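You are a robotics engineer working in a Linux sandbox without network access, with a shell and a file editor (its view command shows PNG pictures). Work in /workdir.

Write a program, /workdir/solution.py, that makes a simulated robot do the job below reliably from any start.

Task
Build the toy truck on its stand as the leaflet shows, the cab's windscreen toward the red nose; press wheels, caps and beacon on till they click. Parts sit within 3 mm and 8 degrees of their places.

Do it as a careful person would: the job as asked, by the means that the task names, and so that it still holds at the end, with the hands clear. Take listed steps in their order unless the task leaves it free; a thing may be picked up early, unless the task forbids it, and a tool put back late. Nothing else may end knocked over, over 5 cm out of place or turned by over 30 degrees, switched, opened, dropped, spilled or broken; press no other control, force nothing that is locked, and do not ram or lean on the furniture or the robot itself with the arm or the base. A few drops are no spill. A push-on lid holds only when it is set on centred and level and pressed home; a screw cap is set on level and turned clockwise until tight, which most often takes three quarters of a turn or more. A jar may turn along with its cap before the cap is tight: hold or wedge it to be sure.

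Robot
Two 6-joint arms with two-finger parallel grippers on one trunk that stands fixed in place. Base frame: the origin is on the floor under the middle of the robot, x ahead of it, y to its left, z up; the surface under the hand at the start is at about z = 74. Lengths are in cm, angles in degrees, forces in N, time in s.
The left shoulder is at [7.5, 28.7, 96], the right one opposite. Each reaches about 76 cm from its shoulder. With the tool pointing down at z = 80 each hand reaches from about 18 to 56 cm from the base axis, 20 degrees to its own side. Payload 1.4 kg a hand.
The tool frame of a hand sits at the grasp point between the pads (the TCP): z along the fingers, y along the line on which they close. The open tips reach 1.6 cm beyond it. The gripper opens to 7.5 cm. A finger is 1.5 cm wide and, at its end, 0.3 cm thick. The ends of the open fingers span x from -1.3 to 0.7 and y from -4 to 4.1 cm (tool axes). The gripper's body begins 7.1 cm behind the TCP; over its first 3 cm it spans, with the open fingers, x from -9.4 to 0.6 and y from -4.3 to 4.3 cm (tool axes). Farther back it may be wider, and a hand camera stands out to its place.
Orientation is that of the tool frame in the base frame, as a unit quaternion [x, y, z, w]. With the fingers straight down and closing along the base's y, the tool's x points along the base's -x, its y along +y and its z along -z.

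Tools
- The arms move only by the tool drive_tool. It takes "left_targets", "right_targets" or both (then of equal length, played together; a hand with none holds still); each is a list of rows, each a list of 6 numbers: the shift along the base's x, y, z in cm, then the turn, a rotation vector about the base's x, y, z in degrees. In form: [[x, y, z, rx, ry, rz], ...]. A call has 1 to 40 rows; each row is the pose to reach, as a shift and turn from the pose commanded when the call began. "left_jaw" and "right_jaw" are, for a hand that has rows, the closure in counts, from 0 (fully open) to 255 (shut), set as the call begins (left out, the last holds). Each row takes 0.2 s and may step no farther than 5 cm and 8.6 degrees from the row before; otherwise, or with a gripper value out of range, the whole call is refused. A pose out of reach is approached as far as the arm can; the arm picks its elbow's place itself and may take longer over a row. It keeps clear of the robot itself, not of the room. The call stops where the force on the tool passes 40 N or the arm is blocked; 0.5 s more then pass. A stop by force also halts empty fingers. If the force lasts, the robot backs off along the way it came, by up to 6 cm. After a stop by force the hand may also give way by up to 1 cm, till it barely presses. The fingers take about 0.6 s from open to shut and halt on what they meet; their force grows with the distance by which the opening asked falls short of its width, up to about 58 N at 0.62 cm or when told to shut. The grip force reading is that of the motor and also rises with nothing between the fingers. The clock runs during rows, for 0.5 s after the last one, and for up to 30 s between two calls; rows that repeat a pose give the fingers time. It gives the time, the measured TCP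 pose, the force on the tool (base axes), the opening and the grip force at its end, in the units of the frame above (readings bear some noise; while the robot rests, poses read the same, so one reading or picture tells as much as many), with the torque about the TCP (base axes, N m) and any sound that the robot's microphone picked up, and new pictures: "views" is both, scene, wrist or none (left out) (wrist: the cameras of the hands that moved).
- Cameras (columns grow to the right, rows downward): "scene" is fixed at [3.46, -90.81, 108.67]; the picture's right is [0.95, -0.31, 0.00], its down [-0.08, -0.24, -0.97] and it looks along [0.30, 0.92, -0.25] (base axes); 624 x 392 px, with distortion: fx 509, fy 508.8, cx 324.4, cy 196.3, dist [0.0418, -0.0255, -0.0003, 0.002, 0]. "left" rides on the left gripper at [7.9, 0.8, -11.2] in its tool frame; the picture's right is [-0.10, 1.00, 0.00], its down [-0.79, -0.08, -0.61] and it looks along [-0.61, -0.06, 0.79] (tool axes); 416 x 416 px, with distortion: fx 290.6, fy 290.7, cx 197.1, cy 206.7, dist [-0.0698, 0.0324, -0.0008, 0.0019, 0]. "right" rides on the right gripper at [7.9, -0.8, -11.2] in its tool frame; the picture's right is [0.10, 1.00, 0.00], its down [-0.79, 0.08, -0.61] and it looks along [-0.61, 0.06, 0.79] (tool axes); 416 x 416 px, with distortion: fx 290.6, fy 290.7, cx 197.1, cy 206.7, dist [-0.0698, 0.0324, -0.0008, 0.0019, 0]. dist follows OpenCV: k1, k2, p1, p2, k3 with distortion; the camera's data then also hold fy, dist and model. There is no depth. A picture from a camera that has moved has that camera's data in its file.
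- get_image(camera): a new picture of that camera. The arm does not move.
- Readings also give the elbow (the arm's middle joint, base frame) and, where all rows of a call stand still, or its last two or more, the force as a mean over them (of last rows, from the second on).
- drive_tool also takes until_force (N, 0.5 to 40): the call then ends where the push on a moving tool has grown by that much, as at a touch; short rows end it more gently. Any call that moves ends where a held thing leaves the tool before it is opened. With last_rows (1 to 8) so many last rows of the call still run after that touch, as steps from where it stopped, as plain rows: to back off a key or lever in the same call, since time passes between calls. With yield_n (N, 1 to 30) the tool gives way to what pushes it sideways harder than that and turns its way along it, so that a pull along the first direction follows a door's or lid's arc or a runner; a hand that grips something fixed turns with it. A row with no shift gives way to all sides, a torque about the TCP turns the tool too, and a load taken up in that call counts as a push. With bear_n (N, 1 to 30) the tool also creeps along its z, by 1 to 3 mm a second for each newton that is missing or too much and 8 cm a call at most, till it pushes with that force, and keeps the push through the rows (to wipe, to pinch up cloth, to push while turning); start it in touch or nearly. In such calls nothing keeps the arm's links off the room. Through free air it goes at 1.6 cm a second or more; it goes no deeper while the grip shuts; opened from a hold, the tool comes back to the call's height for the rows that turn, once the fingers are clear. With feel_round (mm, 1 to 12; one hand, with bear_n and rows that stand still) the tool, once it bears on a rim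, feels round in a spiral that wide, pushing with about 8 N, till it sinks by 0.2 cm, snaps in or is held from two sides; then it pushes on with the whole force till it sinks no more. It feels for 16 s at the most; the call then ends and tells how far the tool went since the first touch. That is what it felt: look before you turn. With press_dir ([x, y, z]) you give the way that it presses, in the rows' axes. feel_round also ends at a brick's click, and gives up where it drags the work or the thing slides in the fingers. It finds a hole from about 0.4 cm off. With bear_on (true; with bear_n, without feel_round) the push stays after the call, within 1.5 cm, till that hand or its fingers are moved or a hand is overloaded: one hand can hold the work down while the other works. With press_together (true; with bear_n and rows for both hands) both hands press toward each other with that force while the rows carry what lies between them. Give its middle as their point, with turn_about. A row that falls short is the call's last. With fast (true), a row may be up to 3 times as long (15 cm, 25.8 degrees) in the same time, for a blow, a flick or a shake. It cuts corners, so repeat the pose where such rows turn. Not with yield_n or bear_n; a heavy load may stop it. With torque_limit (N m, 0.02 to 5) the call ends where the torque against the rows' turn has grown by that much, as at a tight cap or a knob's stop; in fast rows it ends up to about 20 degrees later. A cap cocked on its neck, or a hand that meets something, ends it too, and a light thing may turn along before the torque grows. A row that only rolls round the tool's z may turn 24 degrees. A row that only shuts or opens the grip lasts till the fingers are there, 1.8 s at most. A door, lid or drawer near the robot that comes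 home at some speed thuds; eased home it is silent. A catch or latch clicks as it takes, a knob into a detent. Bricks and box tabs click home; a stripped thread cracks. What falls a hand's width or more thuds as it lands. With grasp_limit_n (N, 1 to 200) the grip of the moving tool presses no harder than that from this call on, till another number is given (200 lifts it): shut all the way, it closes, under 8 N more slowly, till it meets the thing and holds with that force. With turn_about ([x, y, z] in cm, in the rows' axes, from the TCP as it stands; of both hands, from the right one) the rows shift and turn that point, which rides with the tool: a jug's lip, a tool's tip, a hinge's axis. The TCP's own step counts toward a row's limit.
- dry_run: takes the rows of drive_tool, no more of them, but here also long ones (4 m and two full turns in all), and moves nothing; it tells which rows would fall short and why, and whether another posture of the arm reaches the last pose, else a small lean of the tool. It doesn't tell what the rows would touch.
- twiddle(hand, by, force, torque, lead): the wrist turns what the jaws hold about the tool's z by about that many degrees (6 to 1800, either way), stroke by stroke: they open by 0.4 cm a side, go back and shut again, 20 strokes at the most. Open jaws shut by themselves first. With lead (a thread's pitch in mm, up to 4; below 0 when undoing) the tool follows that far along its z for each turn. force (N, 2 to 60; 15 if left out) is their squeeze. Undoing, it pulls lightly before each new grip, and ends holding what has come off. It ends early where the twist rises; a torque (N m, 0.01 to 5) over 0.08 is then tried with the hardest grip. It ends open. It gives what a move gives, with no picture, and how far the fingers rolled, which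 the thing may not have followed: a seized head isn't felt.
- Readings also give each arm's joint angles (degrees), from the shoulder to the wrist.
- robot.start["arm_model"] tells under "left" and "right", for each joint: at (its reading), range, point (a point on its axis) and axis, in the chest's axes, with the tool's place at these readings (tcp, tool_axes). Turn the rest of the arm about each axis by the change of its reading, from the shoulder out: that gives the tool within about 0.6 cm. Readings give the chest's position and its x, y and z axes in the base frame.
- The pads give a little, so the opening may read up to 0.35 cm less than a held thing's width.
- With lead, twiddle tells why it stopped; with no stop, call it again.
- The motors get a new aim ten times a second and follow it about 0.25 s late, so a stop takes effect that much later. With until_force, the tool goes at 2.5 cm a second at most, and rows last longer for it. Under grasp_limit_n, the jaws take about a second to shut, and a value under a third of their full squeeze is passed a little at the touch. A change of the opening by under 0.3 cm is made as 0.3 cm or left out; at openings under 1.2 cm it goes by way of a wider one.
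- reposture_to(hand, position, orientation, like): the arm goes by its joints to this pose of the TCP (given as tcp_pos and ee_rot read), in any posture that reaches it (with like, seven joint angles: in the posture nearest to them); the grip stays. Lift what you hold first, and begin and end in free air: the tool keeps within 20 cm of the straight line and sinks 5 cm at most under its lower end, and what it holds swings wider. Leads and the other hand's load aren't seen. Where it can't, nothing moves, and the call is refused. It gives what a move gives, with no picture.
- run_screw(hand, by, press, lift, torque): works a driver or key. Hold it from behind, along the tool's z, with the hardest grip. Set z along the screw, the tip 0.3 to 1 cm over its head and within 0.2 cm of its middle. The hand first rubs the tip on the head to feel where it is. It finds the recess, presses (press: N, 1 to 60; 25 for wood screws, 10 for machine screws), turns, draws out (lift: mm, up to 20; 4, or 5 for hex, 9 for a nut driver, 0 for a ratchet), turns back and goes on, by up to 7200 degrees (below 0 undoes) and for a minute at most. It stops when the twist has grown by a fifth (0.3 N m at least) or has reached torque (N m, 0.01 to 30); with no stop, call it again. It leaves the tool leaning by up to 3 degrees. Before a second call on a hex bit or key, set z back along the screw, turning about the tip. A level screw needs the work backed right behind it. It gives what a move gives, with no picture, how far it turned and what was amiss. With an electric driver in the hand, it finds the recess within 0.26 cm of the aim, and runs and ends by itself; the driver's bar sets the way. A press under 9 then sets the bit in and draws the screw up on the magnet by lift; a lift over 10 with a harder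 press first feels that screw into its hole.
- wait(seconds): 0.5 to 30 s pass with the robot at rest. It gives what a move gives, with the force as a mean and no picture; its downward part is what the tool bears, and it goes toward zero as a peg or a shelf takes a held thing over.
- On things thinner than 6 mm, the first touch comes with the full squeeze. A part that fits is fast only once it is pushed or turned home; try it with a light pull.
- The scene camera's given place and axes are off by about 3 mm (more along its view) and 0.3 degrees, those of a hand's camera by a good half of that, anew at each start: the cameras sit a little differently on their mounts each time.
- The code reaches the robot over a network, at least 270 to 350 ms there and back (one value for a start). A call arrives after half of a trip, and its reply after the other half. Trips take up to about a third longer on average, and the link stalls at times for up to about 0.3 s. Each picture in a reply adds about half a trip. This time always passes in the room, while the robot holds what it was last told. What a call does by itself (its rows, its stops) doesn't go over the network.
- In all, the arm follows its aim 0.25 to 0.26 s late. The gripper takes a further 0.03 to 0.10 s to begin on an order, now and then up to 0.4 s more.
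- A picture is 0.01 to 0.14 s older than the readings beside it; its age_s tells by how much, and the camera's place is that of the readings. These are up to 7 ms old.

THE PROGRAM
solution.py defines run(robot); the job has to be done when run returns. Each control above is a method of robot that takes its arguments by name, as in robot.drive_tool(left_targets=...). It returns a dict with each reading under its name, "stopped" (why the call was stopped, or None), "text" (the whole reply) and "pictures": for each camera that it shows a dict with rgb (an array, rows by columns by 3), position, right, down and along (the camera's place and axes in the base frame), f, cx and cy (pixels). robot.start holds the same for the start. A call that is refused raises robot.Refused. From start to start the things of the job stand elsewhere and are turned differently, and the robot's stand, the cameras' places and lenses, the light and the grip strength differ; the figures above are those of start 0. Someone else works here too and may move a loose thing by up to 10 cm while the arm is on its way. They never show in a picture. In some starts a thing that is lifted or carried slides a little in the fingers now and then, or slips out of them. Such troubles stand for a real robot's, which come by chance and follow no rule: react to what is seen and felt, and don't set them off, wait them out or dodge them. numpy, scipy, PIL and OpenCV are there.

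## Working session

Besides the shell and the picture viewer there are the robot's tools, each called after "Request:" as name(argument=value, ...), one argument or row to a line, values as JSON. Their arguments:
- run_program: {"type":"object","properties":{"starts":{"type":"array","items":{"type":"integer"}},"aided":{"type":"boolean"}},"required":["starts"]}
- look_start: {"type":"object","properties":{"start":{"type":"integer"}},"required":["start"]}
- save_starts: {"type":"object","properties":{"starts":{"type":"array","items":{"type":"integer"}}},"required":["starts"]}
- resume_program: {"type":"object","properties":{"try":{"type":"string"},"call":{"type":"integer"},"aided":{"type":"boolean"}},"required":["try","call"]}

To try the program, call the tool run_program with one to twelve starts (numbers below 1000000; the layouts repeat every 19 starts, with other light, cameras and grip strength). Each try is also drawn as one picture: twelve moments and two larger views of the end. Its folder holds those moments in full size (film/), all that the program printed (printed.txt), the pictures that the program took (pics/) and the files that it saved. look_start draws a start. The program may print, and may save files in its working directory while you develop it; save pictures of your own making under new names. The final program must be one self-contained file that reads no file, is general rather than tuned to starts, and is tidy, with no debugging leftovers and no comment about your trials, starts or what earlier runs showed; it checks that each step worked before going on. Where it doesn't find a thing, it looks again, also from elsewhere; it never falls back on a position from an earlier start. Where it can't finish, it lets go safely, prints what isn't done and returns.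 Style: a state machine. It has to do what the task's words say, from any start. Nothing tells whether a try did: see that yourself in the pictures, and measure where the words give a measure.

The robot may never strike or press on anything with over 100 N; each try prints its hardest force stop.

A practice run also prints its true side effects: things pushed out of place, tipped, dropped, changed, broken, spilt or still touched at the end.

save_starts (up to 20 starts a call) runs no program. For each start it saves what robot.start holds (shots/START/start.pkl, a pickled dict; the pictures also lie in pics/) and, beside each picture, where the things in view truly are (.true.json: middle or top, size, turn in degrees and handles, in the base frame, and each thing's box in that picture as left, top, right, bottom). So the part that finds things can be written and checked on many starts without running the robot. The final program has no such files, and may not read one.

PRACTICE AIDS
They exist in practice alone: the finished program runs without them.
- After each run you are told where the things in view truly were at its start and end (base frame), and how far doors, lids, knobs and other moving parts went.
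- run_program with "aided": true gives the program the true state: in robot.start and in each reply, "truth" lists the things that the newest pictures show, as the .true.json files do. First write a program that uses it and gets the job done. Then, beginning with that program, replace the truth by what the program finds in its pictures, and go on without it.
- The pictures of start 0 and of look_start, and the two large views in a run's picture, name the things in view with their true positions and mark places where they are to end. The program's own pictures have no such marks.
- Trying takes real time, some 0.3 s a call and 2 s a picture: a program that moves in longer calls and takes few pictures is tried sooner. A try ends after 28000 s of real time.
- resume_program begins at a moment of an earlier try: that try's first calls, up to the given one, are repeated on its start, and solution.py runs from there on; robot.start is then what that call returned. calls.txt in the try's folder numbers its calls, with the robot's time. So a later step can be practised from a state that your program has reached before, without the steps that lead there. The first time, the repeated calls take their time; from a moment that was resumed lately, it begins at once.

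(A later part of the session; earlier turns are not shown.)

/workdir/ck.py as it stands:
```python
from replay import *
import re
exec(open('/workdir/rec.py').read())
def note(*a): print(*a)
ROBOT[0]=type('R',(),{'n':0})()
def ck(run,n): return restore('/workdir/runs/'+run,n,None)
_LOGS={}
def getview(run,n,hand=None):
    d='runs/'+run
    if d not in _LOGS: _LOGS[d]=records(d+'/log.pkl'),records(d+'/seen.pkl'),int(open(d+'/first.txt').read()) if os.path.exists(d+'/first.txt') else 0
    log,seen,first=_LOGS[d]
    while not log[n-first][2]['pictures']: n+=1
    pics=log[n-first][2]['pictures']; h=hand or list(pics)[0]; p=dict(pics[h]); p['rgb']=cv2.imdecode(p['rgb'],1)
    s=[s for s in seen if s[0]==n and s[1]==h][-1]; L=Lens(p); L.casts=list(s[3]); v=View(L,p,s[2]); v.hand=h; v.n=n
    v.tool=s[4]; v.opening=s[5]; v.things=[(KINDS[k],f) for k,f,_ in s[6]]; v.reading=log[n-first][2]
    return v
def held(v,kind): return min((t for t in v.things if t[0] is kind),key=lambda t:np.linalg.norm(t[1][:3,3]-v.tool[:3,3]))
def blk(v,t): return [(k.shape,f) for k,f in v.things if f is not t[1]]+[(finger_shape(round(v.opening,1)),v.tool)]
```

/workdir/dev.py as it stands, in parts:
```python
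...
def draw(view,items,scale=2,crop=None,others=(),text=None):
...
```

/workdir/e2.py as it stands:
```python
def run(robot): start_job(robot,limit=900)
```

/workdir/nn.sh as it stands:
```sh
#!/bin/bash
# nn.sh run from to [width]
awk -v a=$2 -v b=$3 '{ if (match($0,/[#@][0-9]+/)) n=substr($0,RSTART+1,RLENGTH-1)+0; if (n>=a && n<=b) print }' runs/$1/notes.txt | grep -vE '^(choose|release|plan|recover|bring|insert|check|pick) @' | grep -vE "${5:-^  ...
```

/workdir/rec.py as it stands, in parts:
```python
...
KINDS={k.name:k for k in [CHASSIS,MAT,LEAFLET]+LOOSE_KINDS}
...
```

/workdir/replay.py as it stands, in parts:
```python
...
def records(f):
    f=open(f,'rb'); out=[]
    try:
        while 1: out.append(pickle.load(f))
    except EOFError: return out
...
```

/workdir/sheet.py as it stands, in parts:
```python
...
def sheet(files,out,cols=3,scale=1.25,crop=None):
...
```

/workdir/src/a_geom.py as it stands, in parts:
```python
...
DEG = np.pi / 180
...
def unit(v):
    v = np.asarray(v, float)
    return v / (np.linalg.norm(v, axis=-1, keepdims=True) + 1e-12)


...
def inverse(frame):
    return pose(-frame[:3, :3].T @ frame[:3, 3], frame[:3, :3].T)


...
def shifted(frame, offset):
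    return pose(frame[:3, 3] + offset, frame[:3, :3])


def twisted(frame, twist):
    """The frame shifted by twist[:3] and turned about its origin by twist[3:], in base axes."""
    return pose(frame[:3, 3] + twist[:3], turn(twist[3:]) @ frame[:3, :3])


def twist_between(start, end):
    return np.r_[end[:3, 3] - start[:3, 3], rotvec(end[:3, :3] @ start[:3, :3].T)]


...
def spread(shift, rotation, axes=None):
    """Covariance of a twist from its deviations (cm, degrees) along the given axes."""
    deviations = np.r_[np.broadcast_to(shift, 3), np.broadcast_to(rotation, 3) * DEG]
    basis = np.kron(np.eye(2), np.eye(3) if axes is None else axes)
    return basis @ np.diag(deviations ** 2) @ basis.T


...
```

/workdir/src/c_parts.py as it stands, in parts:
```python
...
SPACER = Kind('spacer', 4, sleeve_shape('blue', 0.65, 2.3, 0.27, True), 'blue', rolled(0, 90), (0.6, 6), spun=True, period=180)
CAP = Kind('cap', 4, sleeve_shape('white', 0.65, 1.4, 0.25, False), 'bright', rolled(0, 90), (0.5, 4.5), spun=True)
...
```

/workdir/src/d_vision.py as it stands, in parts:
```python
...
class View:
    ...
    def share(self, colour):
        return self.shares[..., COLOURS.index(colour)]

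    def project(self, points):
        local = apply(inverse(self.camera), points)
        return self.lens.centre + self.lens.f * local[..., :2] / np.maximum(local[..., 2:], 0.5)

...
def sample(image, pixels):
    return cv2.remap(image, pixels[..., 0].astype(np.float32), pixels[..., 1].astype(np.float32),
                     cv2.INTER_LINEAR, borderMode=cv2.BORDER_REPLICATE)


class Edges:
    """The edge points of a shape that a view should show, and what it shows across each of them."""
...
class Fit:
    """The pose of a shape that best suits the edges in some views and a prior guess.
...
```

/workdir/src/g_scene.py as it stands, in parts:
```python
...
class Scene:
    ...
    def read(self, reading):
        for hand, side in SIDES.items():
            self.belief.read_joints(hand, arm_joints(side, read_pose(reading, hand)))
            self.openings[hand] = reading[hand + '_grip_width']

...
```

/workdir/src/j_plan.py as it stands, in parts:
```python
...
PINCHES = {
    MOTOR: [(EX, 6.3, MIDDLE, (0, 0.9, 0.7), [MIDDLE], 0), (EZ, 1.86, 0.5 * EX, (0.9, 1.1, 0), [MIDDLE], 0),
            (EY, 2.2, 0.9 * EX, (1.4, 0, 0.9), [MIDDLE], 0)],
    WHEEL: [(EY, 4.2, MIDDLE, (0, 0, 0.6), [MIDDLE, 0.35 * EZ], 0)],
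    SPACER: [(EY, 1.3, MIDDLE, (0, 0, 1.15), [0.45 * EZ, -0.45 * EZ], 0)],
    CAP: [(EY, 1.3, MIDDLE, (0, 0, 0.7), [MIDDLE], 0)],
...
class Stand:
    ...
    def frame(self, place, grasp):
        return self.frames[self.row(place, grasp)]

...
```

View /workdir/v/a.png

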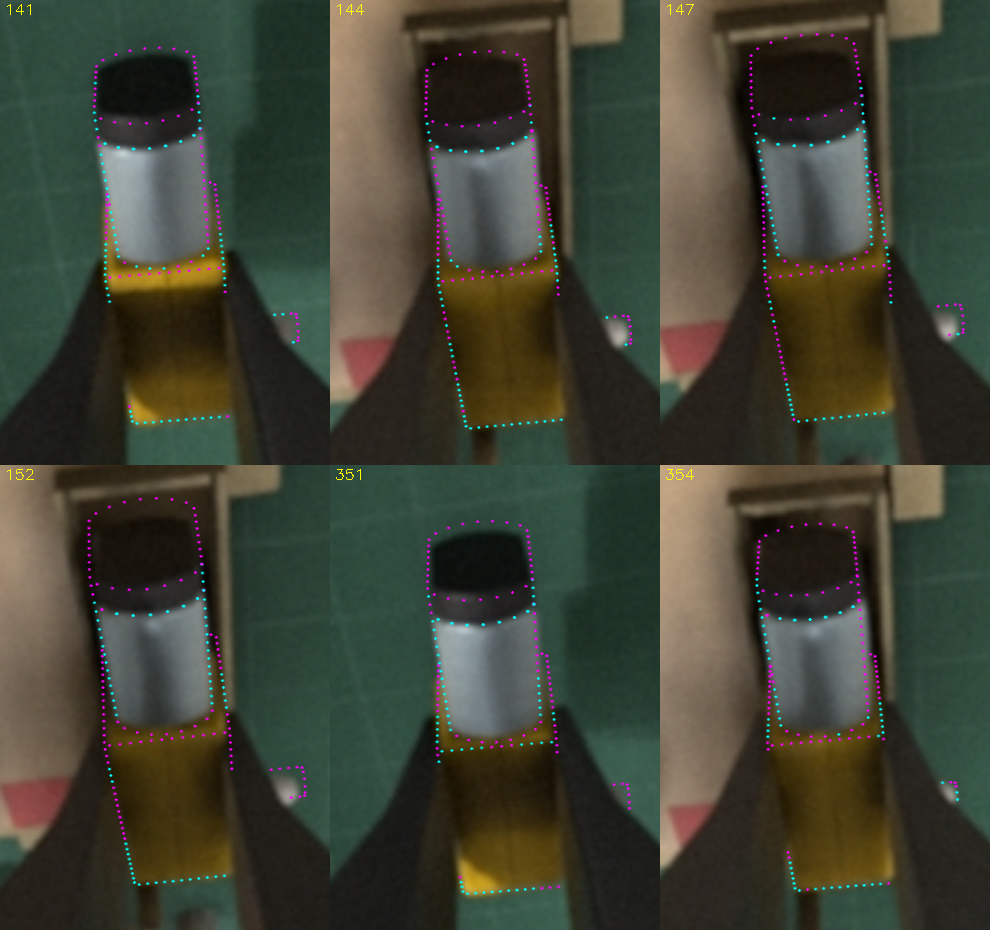

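```bash
cd /workdir; export OMP_NUM_THREADS=1; cat > t25.py <<'EOF'
from ck import *
# motion of held things between successive pictures, in the tool frame
for d in sorted(glob.glob('runs/01[45]*')):
    seen=records(d+'/seen.pkl'); last=None
    for n,h,cam,_,tool,op,things in seen:
        c=[(k,inverse(tool)@f,tk) for k,f,tk in things if k not in('mat','chassis','leaflet')]
        c=[x for x in c if np.linalg.norm(x[1][:3,3])<(5 if x[0]=='deck' else 2.6) and abs(x[1][1,3])<.08 and any(abs(op+.1-p[1])<.15 for p in PINCHES[KINDS[x[0]]])]
        cur=(n,h,c[0]) if c else None
        if cur and last and cur[1]==last[1] and cur[2][0]==last[2][0] and n-last[0]<4:
            a,b=last[2][1],cur[2][1]; t=twist_between(a,b); los=unit(a[:3,3]-(inverse(tool)@cam)[:3,3]); along=t[:3]@los; across=np.linalg.norm(t[:3]-along*los)
            if across>.09 or abs(t[4])>4*DEG and not KINDS[cur[2][0]].spun: print(d[5:],last[0],n,cur[2][0],'%.1f'%op,'shift',t[:3].round(2),'los %.2f across %.2f'%(along,across),'rot %.0f'%(t[4]/DEG),'down',tool[2,:3].round(1)*-1,last[2][2],cur[2][2])
        last=cur
EOF
python3 t25.py; grep -h "stop=" runs/015*/notes.txt | sed 's/.*stop=//' | sort | uniq -c
```

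```text
014_start18 105 106 cap 1.2 shift [-0.23  0.01 -0.03] los 0.10 across 0.21 rot -2 down [-0. -0.  1.] False False
014_start7 84 86 wheel 4.1 shift [ 0.51 -0.01  0.39] los 0.03 across 0.64 rot -6 down [0.2 0.  1. ] False False
015_start12 131 132 wheel 4.1 shift [-0.1  -0.01 -0.02] los 0.04 across 0.10 rot -8 down [0.7 0.  0.7] False True
015_start3 308 309 wheel 4.1 shift [-0.21 -0.    0.05] los 0.16 across 0.14 rot 2 down [ 0.4 -0.   0.9] False True
015_start3 333 334 wheel 4.1 shift [-0.08 -0.01 -0.05] los 0.00 across 0.09 rot 1 down [ 0.3 -0.   1. ] False True
015_start5 85 86 motor 1.8 shift [ 0.05  0.01 -0.09] los -0.11 across 0.01 rot 15 down [ 0.8 -0.   0.6] False False
015_start5 86 87 motor 1.8 shift [-0.01 -0.03  0.1 ] los 0.09 across 0.05 rot -14 down [ 0.6 -0.   0.8] False True
015_start5 189 191 wheel 4.1 shift [ 0.46 -0.    0.3 ] los -0.00 across 0.55 rot -7 down [ 0.2 -0.   1. ] False False
015_start5 259 260 spacer 1.2 shift [-0.45  0.05 -0.03] los 0.23 across 0.40 rot -19 down [-0.6  0.   0.8] False True
015_start5 315 316 spacer 1.2 shift [-0.47  0.03 -0.  ] los 0.26 across 0.39 rot -19 down [-0.6 -0.   0.8] False True
015_start7 73 74 motor 6.2 shift [0.09 0.02 0.12] los 0.05 across 0.14 rot 7 down [ 0.8 -0.   0.5] False True
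015_start7 144 145 motor 1.8 shift [-0.04  0.   -0.19] los -0.14 across 0.13 rot 4 down [ 0.3 -0.   1. ] False True
015_start7 277 278 motor 1.8 shift [ 0.11  0.   -0.24] los -0.26 across 0.03 rot 6 down [ 0.2 -0.   1. ] False True
015_start7 279 280 motor 1.8 shift [-0.06  0.01 -0.15] los -0.10 across 0.13 rot 4 down [ 0.3 -0.   1. ] False True
015_start8 65 66 motor 6.2 shift [0.01 0.01 0.07] los 0.05 across 0.05 rot 6 down [0.9 0.  0.5] False False
015_start8 66 67 motor 6.2 shift [-0.02 -0.   -0.07] los -0.04 across 0.05 rot -5 down [ 0.8 -0.   0.6] False True
015_start8 123 125 motor 1.8 shift [-0.05  0.   -0.1 ] los -0.06 across 0.10 rot -4 down [ 0.2 -0.   1. ] False True
015_start8 139 141 motor 1.8 shift [-0.07  0.   -0.05] los -0.00 across 0.09 rot -4 down [ 0.2 -0.   1. ] False True
015_start8 155 157 motor 1.8 shift [-0.07  0.   -0.08] los -0.03 across 0.10 rot -4 down [0.2 0.  1. ] False True
015_start8 188 189 motor 1.8 shift [-0.16 -0.01  0.16] los 0.22 across 0.05 rot -6 down [ 0.1 -0.   1. ] False False
015_start8 189 190 motor 1.8 shift [-0.05 -0.   -0.15] los -0.10 across 0.13 rot -6 down [ 0. -0.  1.] False False
015_start8 190 192 motor 1.8 shift [-0.06  0.   -0.15] los -0.10 across 0.13 rot -7 down [-0.1 -0.   1. ] False True
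015_start8 226 228 motor 1.8 shift [-0.23 -0.01 -0.03] los 0.10 across 0.21 rot -5 down [0.2 0.  1. ] False True
015_start8 313 314 motor 6.2 shift [ 0.06 -0.02  0.13] los 0.08 across 0.12 rot 8 down [0.8 0.  0.5] False True
015_start8 316 317 motor 6.2 shift [-0.08  0.02 -0.11] los -0.05 across 0.13 rot -8 down [ 0.8 -0.   0.6] False True
015_start8 370 371 motor 6.2 shift [-0.02 -0.   -0.03] los -0.01 across 0.04 rot -11 down [ 0.8 -0.   0.6] False False
015_start8 371 372 motor 6.2 shift [-0.03  0.01 -0.05] los -0.03 across 0.05 rot 5 down [0.8 0.  0.6] False False
015_start8 372 375 motor 6.2 shift [ 0.06 -0.    0.06] los 0.02 across 0.08 rot 6 down [ 0.9 -0.   0.5] False True
015_start8 383 384 motor 6.2 shift [-0.03 -0.   -0.01] los 0.00 across 0.03 rot -11 down [ 0.8 -0.   0.6] False False
015_start8 384 385 motor 6.2 shift [-0.03  0.01 -0.03] los -0.02 across 0.04 rot 5 down [0.8 0.  0.6] False False
015_start8 385 386 motor 6.2 shift [ 0.08 -0.    0.03] los -0.01 across 0.09 rot 6 down [ 0.9 -0.   0.5] False True
015_start8 391 392 motor 6.2 shift [-0.04 -0.   -0.02] los 0.01 across 0.04 rot -11 down [ 0.8 -0.   0.6] False False
015_start8 392 393 motor 6.2 shift [ 0.04  0.01 -0.01] los -0.03 across 0.03 rot 10 down [0.9 0.  0.5] False False
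015_start8 396 397 motor 6.2 shift [-0.04 -0.   -0.01] los 0.01 across 0.05 rot -12 down [ 0.8 -0.   0.6] False False
015_start8 397 398 motor 6.2 shift [-0.03 -0.   -0.01] los 0.00 across 0.03 rot 6 down [0.8 0.  0.5] False False
015_start8 398 399 motor 6.2 shift [0.06 0.   0.02] los -0.01 across 0.06 rot 5 down [0.9 0.  0.5] False True
015_start8 408 409 motor 6.2 shift [-0.03  0.   -0.04] los -0.02 across 0.04 rot -12 down [ 0.8 -0.   0.6] False False
015_start8 409 410 motor 6.2 shift [ 0.  0. -0.] los -0.00 across 0.00 rot 9 down [0.9 0.  0.5] False False
015_start8 532 533 motor 6.2 shift [-0.04  0.01 -0.15] los -0.11 across 0.11 rot -9 down [0.8 0.  0.6] False False
015_start8 533 534 motor 6.2 shift [ 0.08 -0.    0.1 ] los 0.04 across 0.12 rot 9 down [0.8 0.  0.5] False False
015_start8 562 563 motor 6.2 shift [ 0.08 -0.    0.01] los -0.03 across 0.08 rot -5 down [ 0.8 -0.   0.6] False False
015_start8 563 564 motor 6.2 shift [-0.07 -0.   -0.01] los 0.03 across 0.06 rot 6 down [0.9 0.  0.5] False True
015_start8 595 596 motor 6.2 shift [ 0.11 -0.    0.01] los -0.04 across 0.10 rot 6 down [ 0.9 -0.   0.4] False False
      1 stopped in row 1 (left hand): the force on the tool passed its limit at 40 N (the readings are from after the stop); the commanded pose is now the measured one
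      1 stopped in row 10 (left hand): the arm was blocked; the commanded pose is now the measured one
      1 stopped in row 16 (left hand): the arm was blocked (forearm on something outside); the commanded pose is now the measured one
      2 stopped in row 3 (left hand): the force on the tool passed its limit at 42 N (the readings are from after the stop); the commanded pose is now the measured one
      1 stopped in row 3 (left hand): the force on the tool passed its limit at 43 N (the readings are from after the stop); the commanded pose is now the measured one
      1 stopped in row 3 (left hand): the force on the tool passed its limit at 44 N (the readings are from after the stop); the commanded pose is now the measured one
      1 stopped in row 4 (left hand): the force on the tool passed its limit at 43 N (the readings are from after the stop); the commanded pose is now the measured one
      1 stopped in row 4 (left hand): the force on the tool passed its limit at 45 N (the readings are from after the stop); the commanded pose is now the measured one
      1 stopped in row 5 (left hand): the force on the tool passed its limit at 42 N (the readings are from after the stop); the commanded pose is now the measured one
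      1 stopped in row 5 (left hand): the force on the tool passed its limit at 43 N (the readings are from after the stop); the commanded pose is now the measured one
      1 stopped in row 6 (left hand): the force on the tool passed its limit at 40 N (the readings are from after the stop); the commanded pose is now the measured one
      1 stopped in row 7 (left hand): the held thing left the tool; the commanded pose is now the measured one
```

```bash
cd /workdir; export OMP_NUM_THREADS=1; ./nn.sh 015_start5 245 335 | grep -v "I in\|^study"; python3 show.py 015_start5 4 2.2 130,120,290,300 +256 +259 +260 +262 264 +315 +316 +318
```

```text
 I jaws #248 3.79 heard: snap
 I sits wheel #251 off [-0.05 -0.01 0.08] ang 1.0 F [-0. 1. 3.] w 4.99 
 move spacer right w 1.3 cost 0.4 z [0.04 0.26 -0.96] [-0.07 0.25 -0.97] from [41.5 -32.5 76.2] to [53.5 -6.9 78.6] seat
 I jaws #257 1.19 
 relocate spacer True
 I mouth spacer #264 off [0.01 -0.03 3.83] ang 0.2 F [0. 1. 0.] w 1.19 
 I adv #265 off [0.04 0.09 2.72] ang 0.6 F [-1. -0. 2.] w 1.19 
 I adv #266 off [-0.43 -0.11 1.59] ang 3.5 F [3. -0. 8.] w 1.19 
 relocate spacer True
 relocate spacer False
 relocate spacer True
 SETBACK @271 check: the spacer does not sit in its place
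 move spacer right w 1.3 cost 0.7 z [0.48 -0.3 -0.82] [0.08 0.57 -0.82] from [36.7 -29.3 76.3] to [57.3 -6.9 78.6] seat
 I jaws #277 1.12 
 I mouth spacer #283 off [-0.05 0.01 3.83] ang 0.6 F [1. -3. -1.] w 1.12 
 I adv #284 off [0.16 0.1 2.76] ang 0.5 F [-0. 1. 1.] w 1.12 
 I adv #285 off [0.11 0.03 0.5] ang 0.6 F [1. -1. 1.] w 1.12 
 I sits spacer #287 off [-0.02 0.12 -0.03] ang 2.2 F [0. 2. -2.] w 1.83 
 move spacer left w 1.3 cost 0.0 z [-0. -0. -1.] [-0. -0. -1.] from [40.3 13.7 76.2] to [53.4 9.9 78.6] seat
 I jaws #293 1.19 
 I mouth spacer #297 off [-0.02 -0.03 3.68] ang 0.3 F [1. 1. -0.] w 1.19 
 I adv #298 off [-0.02 0.04 2.91] ang 0.2 F [-0. -1. 2.] w 1.19 
 I adv #299 off [0.03 -0.01 0.43] ang 0.2 F [0. 1. -0.] w 1.19 
 I sits spacer #301 off [0.01 -0.01 -0.04] ang 2.8 F [-0. -2. -1.] w 1.88 
search @301 spacer left
 move spacer right w 1.3 cost 0.2 z [-0.21 -0.15 -0.97] [-0.05 0.25 -0.97] from [38. -11.7 76.2] to [53.6 -7. 78.6] seat
 I jaws #310 1.17 
 relocate spacer True
 I mouth spacer #316 off [0.02 0.05 3.75] ang 0.5 F [1. -4. 1.] w 1.17 
 I adv #317 off [0.01 0.16 2.78] ang 0.7 F [1. -2. 1.] w 1.15 
 I adv #318 off [-0.54 0.2 1.6] ang 3.3 F [3. -3. 8.] w 1.15 
 relocate spacer True
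 relocate spacer True
 SETBACK @323 check: the spacer does not sit in its place
 move spacer right w 1.3 cost 0.6 z [0.17 0.02 -0.99] [-0.07 0.33 -0.94] from [53.5 -6. 80.3] to [53.6 -7. 78.6] seat
 I jaws #329 1.19 
 I mouth spacer #335 off [0.03 -0.01 3.76] ang 0.1 F [0. 0. 1.] w 1.19 
```

View /workdir/v/a.png

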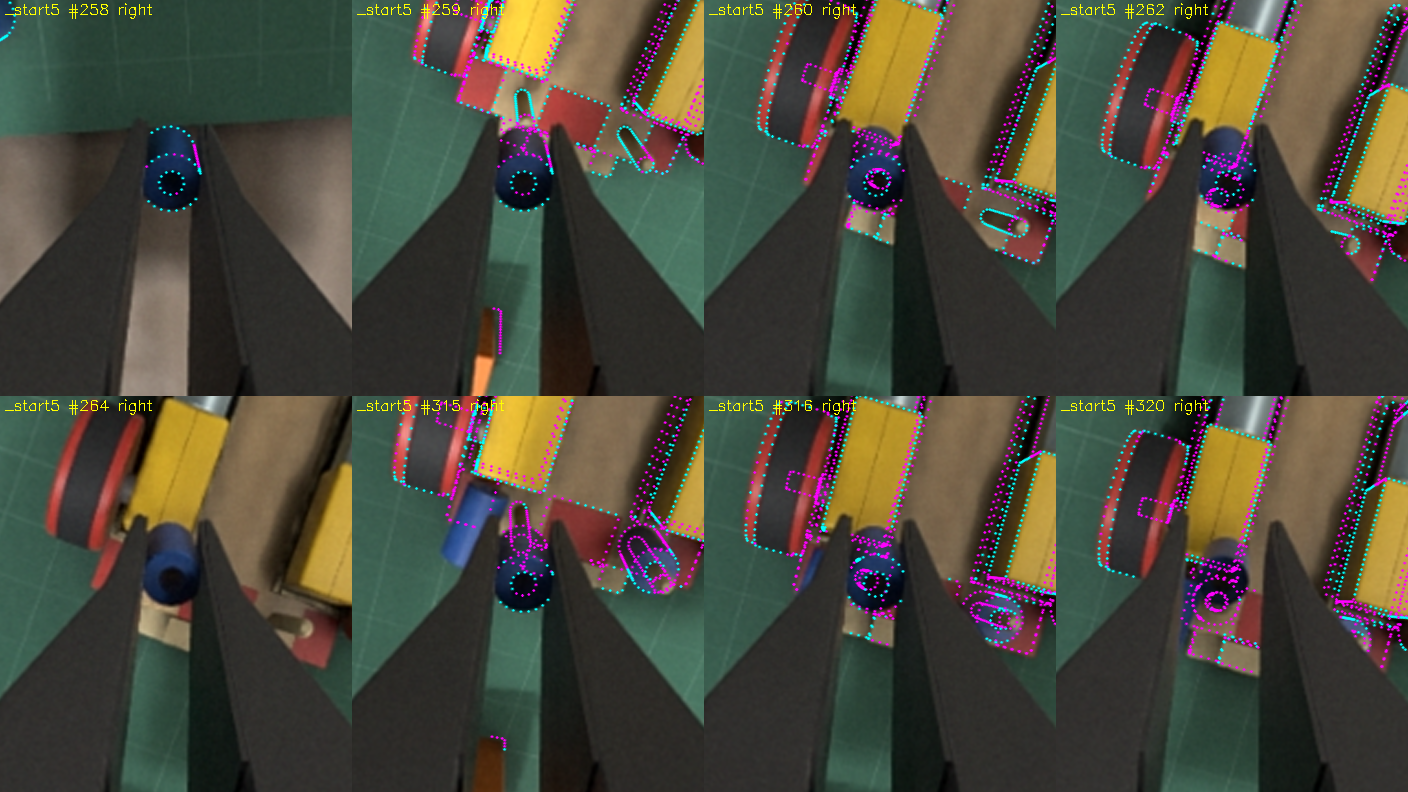

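```bash
cd /workdir; export OMP_NUM_THREADS=1; cat > t26.py <<'EOF'
from ck import *
import time
# for pictures of held parts: support of the tracked pose vs the best wide fit; and with a simulated slide
rng=np.random.default_rng(0); out=[]
for run in sys.argv[1:]:
    txt=open('runs/'+run+'/notes.txt').read()
    for m in re.finditer(r'^(bring|put_down) @(\d+) (\w+) (\w+)',txt,re.M):
      for n in (int(m[2]),int(m[2])+1):
        try: v=getview(run,n)
        except Exception: continue
        if n==int(m[2]):
            t=held(v,KINDS[m[3]]); grip=inverse(v.tool)@t[1]
        if v.hand!=m[4] or v.n!=n: continue
        t=held(v,KINDS[m[3]]); ot=blk(v,t); R=v.tool[:3,:3]; F=v.tool@grip; sh=t[0].shape
        small=spread([.06,.02,.05],[1,2,1],R); wide=spread([.3,.02,.3],[1,10,1],R)
        def test(G):
            a=Fit(sh,G,small,[v],ot,(3,1.5,.9))
            fs=[Fit(sh,G,wide,[v],ot,(6,3,1.5,.9),twisted(G,tw)) for tw in rng.multivariate_normal(np.zeros(6),wide,8)]
            return a,max(fs,key=lambda f:f.support*np.exp(-.01*f.surprise))
        a,b=test(F); c,d=test(shifted(F,-.4*R[:,2])); e=twist_between(F,d.frame)
        px=np.linalg.norm(v.project(a.frame[:3,3])-v.project(b.frame[:3,3]))
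        print(run[4:],n,m[3],'q %.2f %.2f sup %.0f %.0f ratio %.2f px %.1f | slid: q %.2f ratio %.2f sur %.0f err %.2f'%(a.quality,b.quality,a.support,b.support,b.support/max(a.support,.1),px,c.quality,d.support/max(c.support,.1),c.surprise,np.linalg.norm(e[:3])))
EOF
(python3 t26.py 015_start5 015_start3 > /tmp/o1 & python3 t26.py 014_start18 014_start3 015_start7 > /tmp/o2; wait); cat /tmp/o1 /tmp/o2 | awk '{k=$3; n[k]++; r=$11; if(r>mx[k])mx[k]=r; s=$19; if(mn[k]==""||s<mn[k])mn[k]=s; q[k]+=$5; e[k]+=$23} END{for(k in n) print k,n[k],"meanq",q[k]/n[k],"max ratio",mx[k],"min slid ratio",mn[k],"err",e[k]/n[k]}'; cat /tmp/o1 /tmp/o2 | awk '$11>1.25 || $19<1.5' | head -50
```

```text
spacer 23 meanq 0.65087 max ratio 3.54 min slid ratio 1.37 err 0.176087
cap 4 meanq 0.215 max ratio 2.02 min slid ratio 1.24 err 0.2975
wheel 54 meanq 0.483519 max ratio 2.18 min slid ratio 1.13 err 0.122037
motor 50 meanq 0.48 max ratio 1.39 min slid ratio 0.73 err 0.1362
deck 4 meanq 0.5175 max ratio 1.03 min slid ratio 1.14 err 0.0375
start5 35 motor q 0.56 0.56 sup 59 59 ratio 1.00 px 0.0 | slid: q 0.42 ratio 1.34 sur 19 err 0.01
start5 36 motor q 0.51 0.56 sup 53 58 ratio 1.10 px 0.3 | slid: q 0.58 ratio 1.03 sur 18 err 0.18
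start5 49 motor q 0.32 0.42 sup 28 35 ratio 1.24 px 0.4 | slid: q 0.51 ratio 1.09 sur 11 err 0.23
start5 50 motor q 0.48 0.51 sup 42 44 ratio 1.06 px 0.2 | slid: q 0.63 ratio 0.80 sur 7 err 0.21
start5 61 motor q 0.61 0.63 sup 76 78 ratio 1.03 px 0.1 | slid: q 0.52 ratio 1.26 sur 17 err 0.07
start5 74 motor q 0.49 0.49 sup 50 50 ratio 0.99 px 0.0 | slid: q 0.41 ratio 1.21 sur 16 err 0.06
start5 85 motor q 0.43 0.42 sup 33 33 ratio 1.00 px 0.0 | slid: q 0.37 ratio 0.94 sur 14 err 0.06
start5 86 motor q 0.46 0.53 sup 36 38 ratio 1.05 px 0.7 | slid: q 0.38 ratio 1.21 sur 8 err 0.14
start5 98 motor q 0.65 0.65 sup 80 81 ratio 1.01 px 0.0 | slid: q 0.48 ratio 1.32 sur 18 err 0.04
start5 99 motor q 0.30 0.35 sup 35 41 ratio 1.15 px 0.6 | slid: q 0.39 ratio 0.86 sur 12 err 0.01
start5 108 motor q 0.39 0.40 sup 18 19 ratio 1.02 px 0.0 | slid: q 0.30 ratio 1.37 sur 16 err 0.04
start5 109 motor q 0.23 0.33 sup 12 17 ratio 1.39 px 0.3 | slid: q 0.20 ratio 1.62 sur 16 err 0.37
start5 144 wheel q 0.59 0.60 sup 25 26 ratio 1.03 px 0.3 | slid: q 0.43 ratio 1.46 sur 6 err 0.01
start5 163 wheel q 0.35 0.35 sup 18 18 ratio 1.02 px 0.0 | slid: q 0.23 ratio 1.48 sur 4 err 0.07
start5 178 wheel q 0.51 0.56 sup 23 24 ratio 1.09 px 0.1 | slid: q 0.40 ratio 1.28 sur 12 err 0.11
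start5 191 wheel q 0.17 0.34 sup 10 19 ratio 1.93 px 3.9 | slid: q 0.17 ratio 3.67 sur 11 err 0.55
start5 258 spacer q 0.56 0.57 sup 19 20 ratio 1.05 px 0.1 | slid: q 0.39 ratio 1.49 sur 12 err 0.06
start5 259 spacer q 0.38 0.78 sup 13 46 ratio 3.54 px 7.4 | slid: q 0.17 ratio 5.36 sur 8 err 0.42
start5 294 spacer q 0.59 0.76 sup 10 13 ratio 1.33 px 0.2 | slid: q 0.07 ratio 8.19 sur 1 err 0.01
start5 311 spacer q 0.80 0.80 sup 22 22 ratio 1.00 px 0.0 | slid: q 0.41 ratio 1.37 sur 11 err 0.08
start5 312 spacer q 0.51 0.71 sup 11 38 ratio 3.41 px 7.3 | slid: q 0.18 ratio 6.90 sur 7 err 0.40
start5 330 spacer q 0.56 0.78 sup 17 37 ratio 2.12 px 4.7 | slid: q 0.50 ratio 2.00 sur 9 err 0.27
start3 36 motor q 0.65 0.66 sup 84 84 ratio 1.01 px 0.0 | slid: q 0.56 ratio 1.19 sur 15 err 0.03
start3 50 motor q 0.53 0.58 sup 52 66 ratio 1.27 px 0.5 | slid: q 0.26 ratio 2.38 sur 6 err 0.04
start3 68 motor q 0.58 0.58 sup 61 62 ratio 1.01 px 0.0 | slid: q 0.43 ratio 1.33 sur 19 err 0.03
start3 69 motor q 0.48 0.50 sup 52 54 ratio 1.02 px 0.0 | slid: q 0.49 ratio 1.04 sur 23 err 0.09
start3 86 motor q 0.48 0.48 sup 52 52 ratio 1.00 px 0.0 | slid: q 0.46 ratio 1.06 sur 17 err 0.01
start3 97 motor q 0.51 0.52 sup 46 46 ratio 1.00 px 0.2 | slid: q 0.64 ratio 0.74 sur 5 err 0.07
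start3 98 motor q 0.52 0.55 sup 47 48 ratio 1.02 px 0.3 | slid: q 0.37 ratio 1.31 sur 16 err 0.12
start3 117 motor q 0.69 0.72 sup 67 91 ratio 1.35 px 0.8 | slid: q 0.57 ratio 1.60 sur 14 err 0.04
start3 118 motor q 0.46 0.50 sup 46 63 ratio 1.38 px 0.5 | slid: q 0.25 ratio 2.53 sur 11 err 0.08
start3 127 motor q 0.46 0.47 sup 38 38 ratio 1.01 px 0.0 | slid: q 0.40 ratio 1.39 sur 4 err 0.33
start3 173 wheel q 0.41 0.42 sup 22 22 ratio 1.00 px 0.0 | slid: q 0.31 ratio 1.30 sur 5 err 0.11
start3 194 wheel q 0.65 0.65 sup 39 39 ratio 1.00 px 0.0 | slid: q 0.49 ratio 1.35 sur 17 err 0.02
start3 267 wheel q 0.68 0.70 sup 34 33 ratio 0.99 px 0.0 | slid: q 0.49 ratio 1.40 sur 12 err 0.01
start3 268 wheel q 0.28 0.29 sup 13 17 ratio 1.33 px 4.3 | slid: q 0.20 ratio 1.96 sur 5 err 1.21
start3 281 wheel q 0.44 0.46 sup 20 22 ratio 1.09 px 0.1 | slid: q 0.33 ratio 1.47 sur 8 err 0.07
start3 308 wheel q 0.40 0.48 sup 18 21 ratio 1.17 px 0.4 | slid: q 0.34 ratio 1.42 sur 1 err 0.15
start3 309 wheel q 0.48 0.51 sup 19 20 ratio 1.06 px 0.2 | slid: q 0.36 ratio 1.48 sur 0 err 0.17
start3 333 wheel q 0.29 0.37 sup 11 14 ratio 1.28 px 1.1 | slid: q 0.21 ratio 1.69 sur 3 err 0.12
start18 91 deck q 0.56 0.56 sup 82 82 ratio 1.00 px 0.0 | slid: q 0.46 ratio 1.21 sur 48 err 0.01
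start18 92 deck q 0.51 0.51 sup 75 75 ratio 1.00 px 0.0 | slid: q 0.45 ratio 1.14 sur 48 err 0.01
start18 105 cap q 0.34 0.68 sup 6 12 ratio 2.02 px 1.2 | slid: q 0.39 ratio 1.84 sur 1 err 0.33
start18 106 cap q 0.11 0.21 sup 2 4 ratio 1.87 px 2.6 | slid: q 0.18 ratio 1.24 sur 0 err 0.33
start3 65 spacer q 0.83 0.83 sup 20 20 ratio 0.99 px 0.0 | slid: q 0.58 ratio 1.40 sur 11 err 0.17
start3 112 cap q 0.07 0.13 sup 1 2 ratio 1.85 px 0.3 | slid: q 0.01 ratio 16.55 sur 0 err 0.33
start7 35 motor q 0.55 0.55 sup 56 55 ratio 0.98 px 0.0 | slid: q 0.45 ratio 1.24 sur 17 err 0.01
start7 36 motor q 0.57 0.62 sup 57 62 ratio 1.08 px 0.2 | slid: q 0.59 ratio 1.06 sur 19 err 0.16
start7 45 motor q 0.39 0.40 sup 40 41 ratio 1.03 px 0.1 | slid: q 0.56 ratio 0.73 sur 8 err 0.14
start7 46 motor q 0.45 0.43 sup 46 44 ratio 0.97 px 0.0 | slid: q 0.58 ratio 0.76 sur 9 err 0.08
```

```bash
cd /workdir; export OMP_NUM_THREADS=1; cat > t27.py <<'EOF'
from ck import *
ims=[]
def shareim(v,col,crop,S):
    im=cv2.resize((v.share(col)*255).astype(np.uint8),None,fx=S,fy=S,interpolation=0); return cv2.cvtColor(im[int(crop[1]*S):int(crop[3]*S),int(crop[0]*S):int(crop[2]*S)],cv2.COLOR_GRAY2BGR)
for run,n,kind,n2 in (('015_start5',259,SPACER,260),('014_start18',106,CAP,107),('014_start3',113,CAP,114)):
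    v=getview(run,n); t=held(v,kind); v2=getview(run,n2); F2=v.tool@inverse(v2.tool)@held(v2,kind)[1]
    c=v.project(t[1][:3,3]); crop=(c[0]-32,c[1]-32,c[0]+32,c[1]+32); ot=blk(v,t)
    ims+=[draw(v,[],5,crop),draw(v,[(kind.shape,t[1])],5,crop,ot),draw(v,[(kind.shape,F2)],5,crop,ot),shareim(v,'blue' if kind is SPACER else 'white',crop,5)]
    print(v.rgb[int(c[1])-12:int(c[1])+13:6,int(c[0])].round())
sheet(ims,'v/a.png',4,1)
EOF
python3 t27.py
```

```text
[[65. 62. 74.]
 [58. 62. 83.]
 [39. 56. 90.]
 [16. 12. 14.]
 [14. 13. 19.]]
[[201. 197. 187.]
 [198. 192. 184.]
 [213. 210. 203.]
 [138. 135. 131.]
 [118. 114. 112.]]
[[202. 203. 191.]
 [204. 204. 194.]
 [222. 222. 216.]
 [128. 125. 121.]
 [102. 102.  98.]]
```

View /workdir/v/a.png

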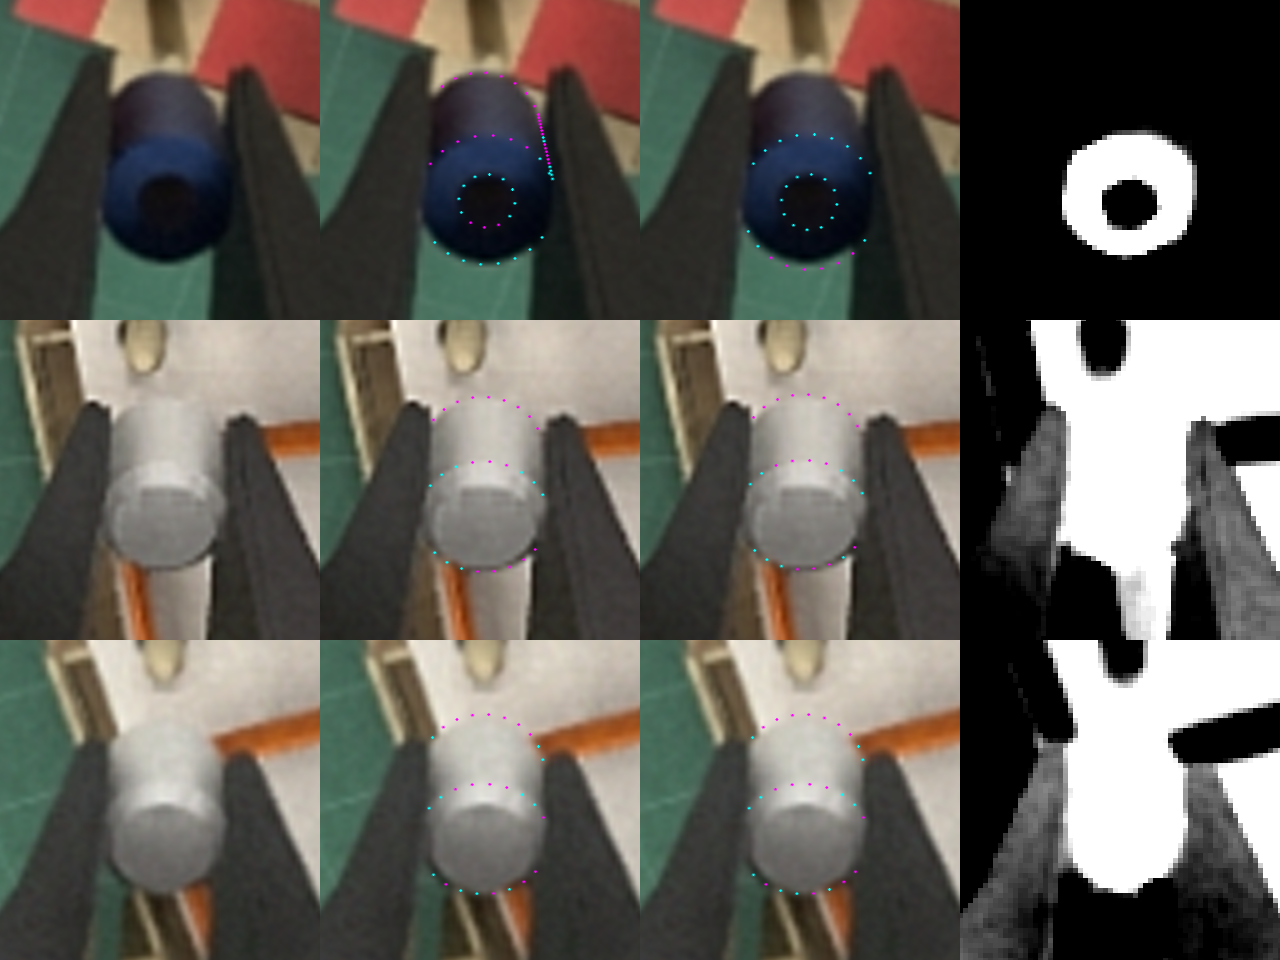

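```bash
cd /workdir; export OMP_NUM_THREADS=1; sed -n 235,250p src/d_vision.py; cat > t28.py <<'EOF'
from ck import *
# model-free: shift of the held part's picture between successive pictures (gradient correlation near its edges)
def grad(v):
    g=np.log(v.smooth+20); gx=cv2.Sobel(g,cv2.CV_32F,1,0)/8; gy=cv2.Sobel(g,cv2.CV_32F,0,1)/8; return gx,gy
for run in sys.argv[1:]:
    txt=open('runs/'+run+'/notes.txt').read()
    for m in re.finditer(r'^(bring|put_down) @(\d+) (\w+) (\w+)',txt,re.M):
        n=int(m[2]); out=[]
        try: v0=getview(run,n)
        except Exception: continue
        if v0.n!=n or 'recover @%d'%(n-1) in txt: continue
        t=held(v0,KINDS[m[3]]); e=Edges(v0,t[0].shape,t[1],3,blk(v0,t))
        if not len(e.points): continue
        def prof(v,sh):
            gx,gy=v.g; p=(e.pixels+sh)[None]; return np.minimum(np.linalg.norm(sample(gx,p)[0]*e.normals[:,:1]+sample(gy,p)[0]*e.normals[:,1:],axis=1),.15)@e.weights
        for k in range(0,5):
            try: v=getview(run,n+k)
            except Exception: break
            if v.n!=n+k or abs(v.opening-v0.opening)>.1 or v.hand!=v0.hand: break
            v.g=grad(v); S=np.array([[x,y] for x in np.arange(-3,3.1,1) for y in np.arange(-14,14.1,1)]); sc=np.array([prof(v,s) for s in S]); b=S[sc.argmax()]
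            out.append((b,sc.max()/prof(v,np.zeros(2))))
        if any(abs(b[1])>1.5 and r>1.15 for b,r in out): print(run,n,m[3],' '.join('%d,%d:%.2f'%(*b,r) for b,r in out))
EOF
(python3 t28.py 015_start5 015_start3 015_start12 014_start12 014_start7 > /tmp/o1 & python3 t28.py 014_start18 014_start3 015_start7 015_start8 015_start18 > /tmp/o2; wait); cat /tmp/o1 /tmp/o2
```

```text
        self.covariance = np.linalg.inv(self.information + prior)
        change = twist_between(guess, self.frame)
        self.pull = prior @ change
        self.surprise = change @ self.pull



def silhouette(view, shape, frame, mask, value, corner=(0, 0), rim=0):
    """Paints a shape's outline into a mask whose first pixel lies at the given corner."""
    for solid in shape.solids:
        corners = apply(frame, solid.corners)
        if ((corners - view.camera[:3, 3]) @ view.camera[:3, 2]).max() > 1:
            hull = cv2.convexHull(np.round(4 * (view.project(corners) - corner)).clip(-9000, 9000).astype(np.int32))
            cv2.fillConvexPoly(mask, hull, value, shift=2)
            if rim:
                cv2.polylines(mask, [hull], True, value, rim, shift=2)
015_start3 308 wheel 1,3:1.08 1,3:1.28 0,2:1.23 0,2:1.25
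014_start18 105 cap -1,4:2.64 0,4:1.74 -1,4:2.15 0,4:1.87
015_start7 277 motor 0,-3:1.14 0,-3:1.13 0,-4:1.15 0,-4:1.08
015_start8 134 motor 0,2:1.20 0,2:1.12 0,2:1.13 0,2:1.15 0,2:1.18
```

```bash
cd /workdir && wc -l src/*.py rec.py e2.py && ls
```

```text
   109 src/a_geom.py
   151 src/b_shapes.py
   179 src/c_parts.py
   276 src/d_vision.py
    80 src/e_arm.py
   165 src/f_belief.py
   363 src/g_scene.py
   180 src/h_room.py
   200 src/i_hand.py
   361 src/j_plan.py
   393 src/k_job.py
    97 rec.py
     1 e2.py
  2555 total
ba.pkl
ba.py
build.py
c1.py
cal0.pkl
cams0.pkl
ck.py
dev.py
dry.py
e1.py
e2.py
e3.py
e4.py
ed.py
g1.py
geo.py
kin.py
m2.py
m3.py
mont.py
nn.sh
pics
rec.py
replay.py
runs
sheet.py
shots
show.py
solution.py
src
src_bak1
start0
t1.py
t10.py
t11.py
t12.py
t13.py
t14.py
t15.py
t16.py
t17.py
t18.py
t19.py
t2.py
t20.py
t21.py
t22.py
t23.py
t24.py
t25.py
t26.py
t27.py
t28.py
t3.py
t4.py
t5.py
t6.py
t7.py
t8.py
t9.py
tab.py
v
xlib.py
```

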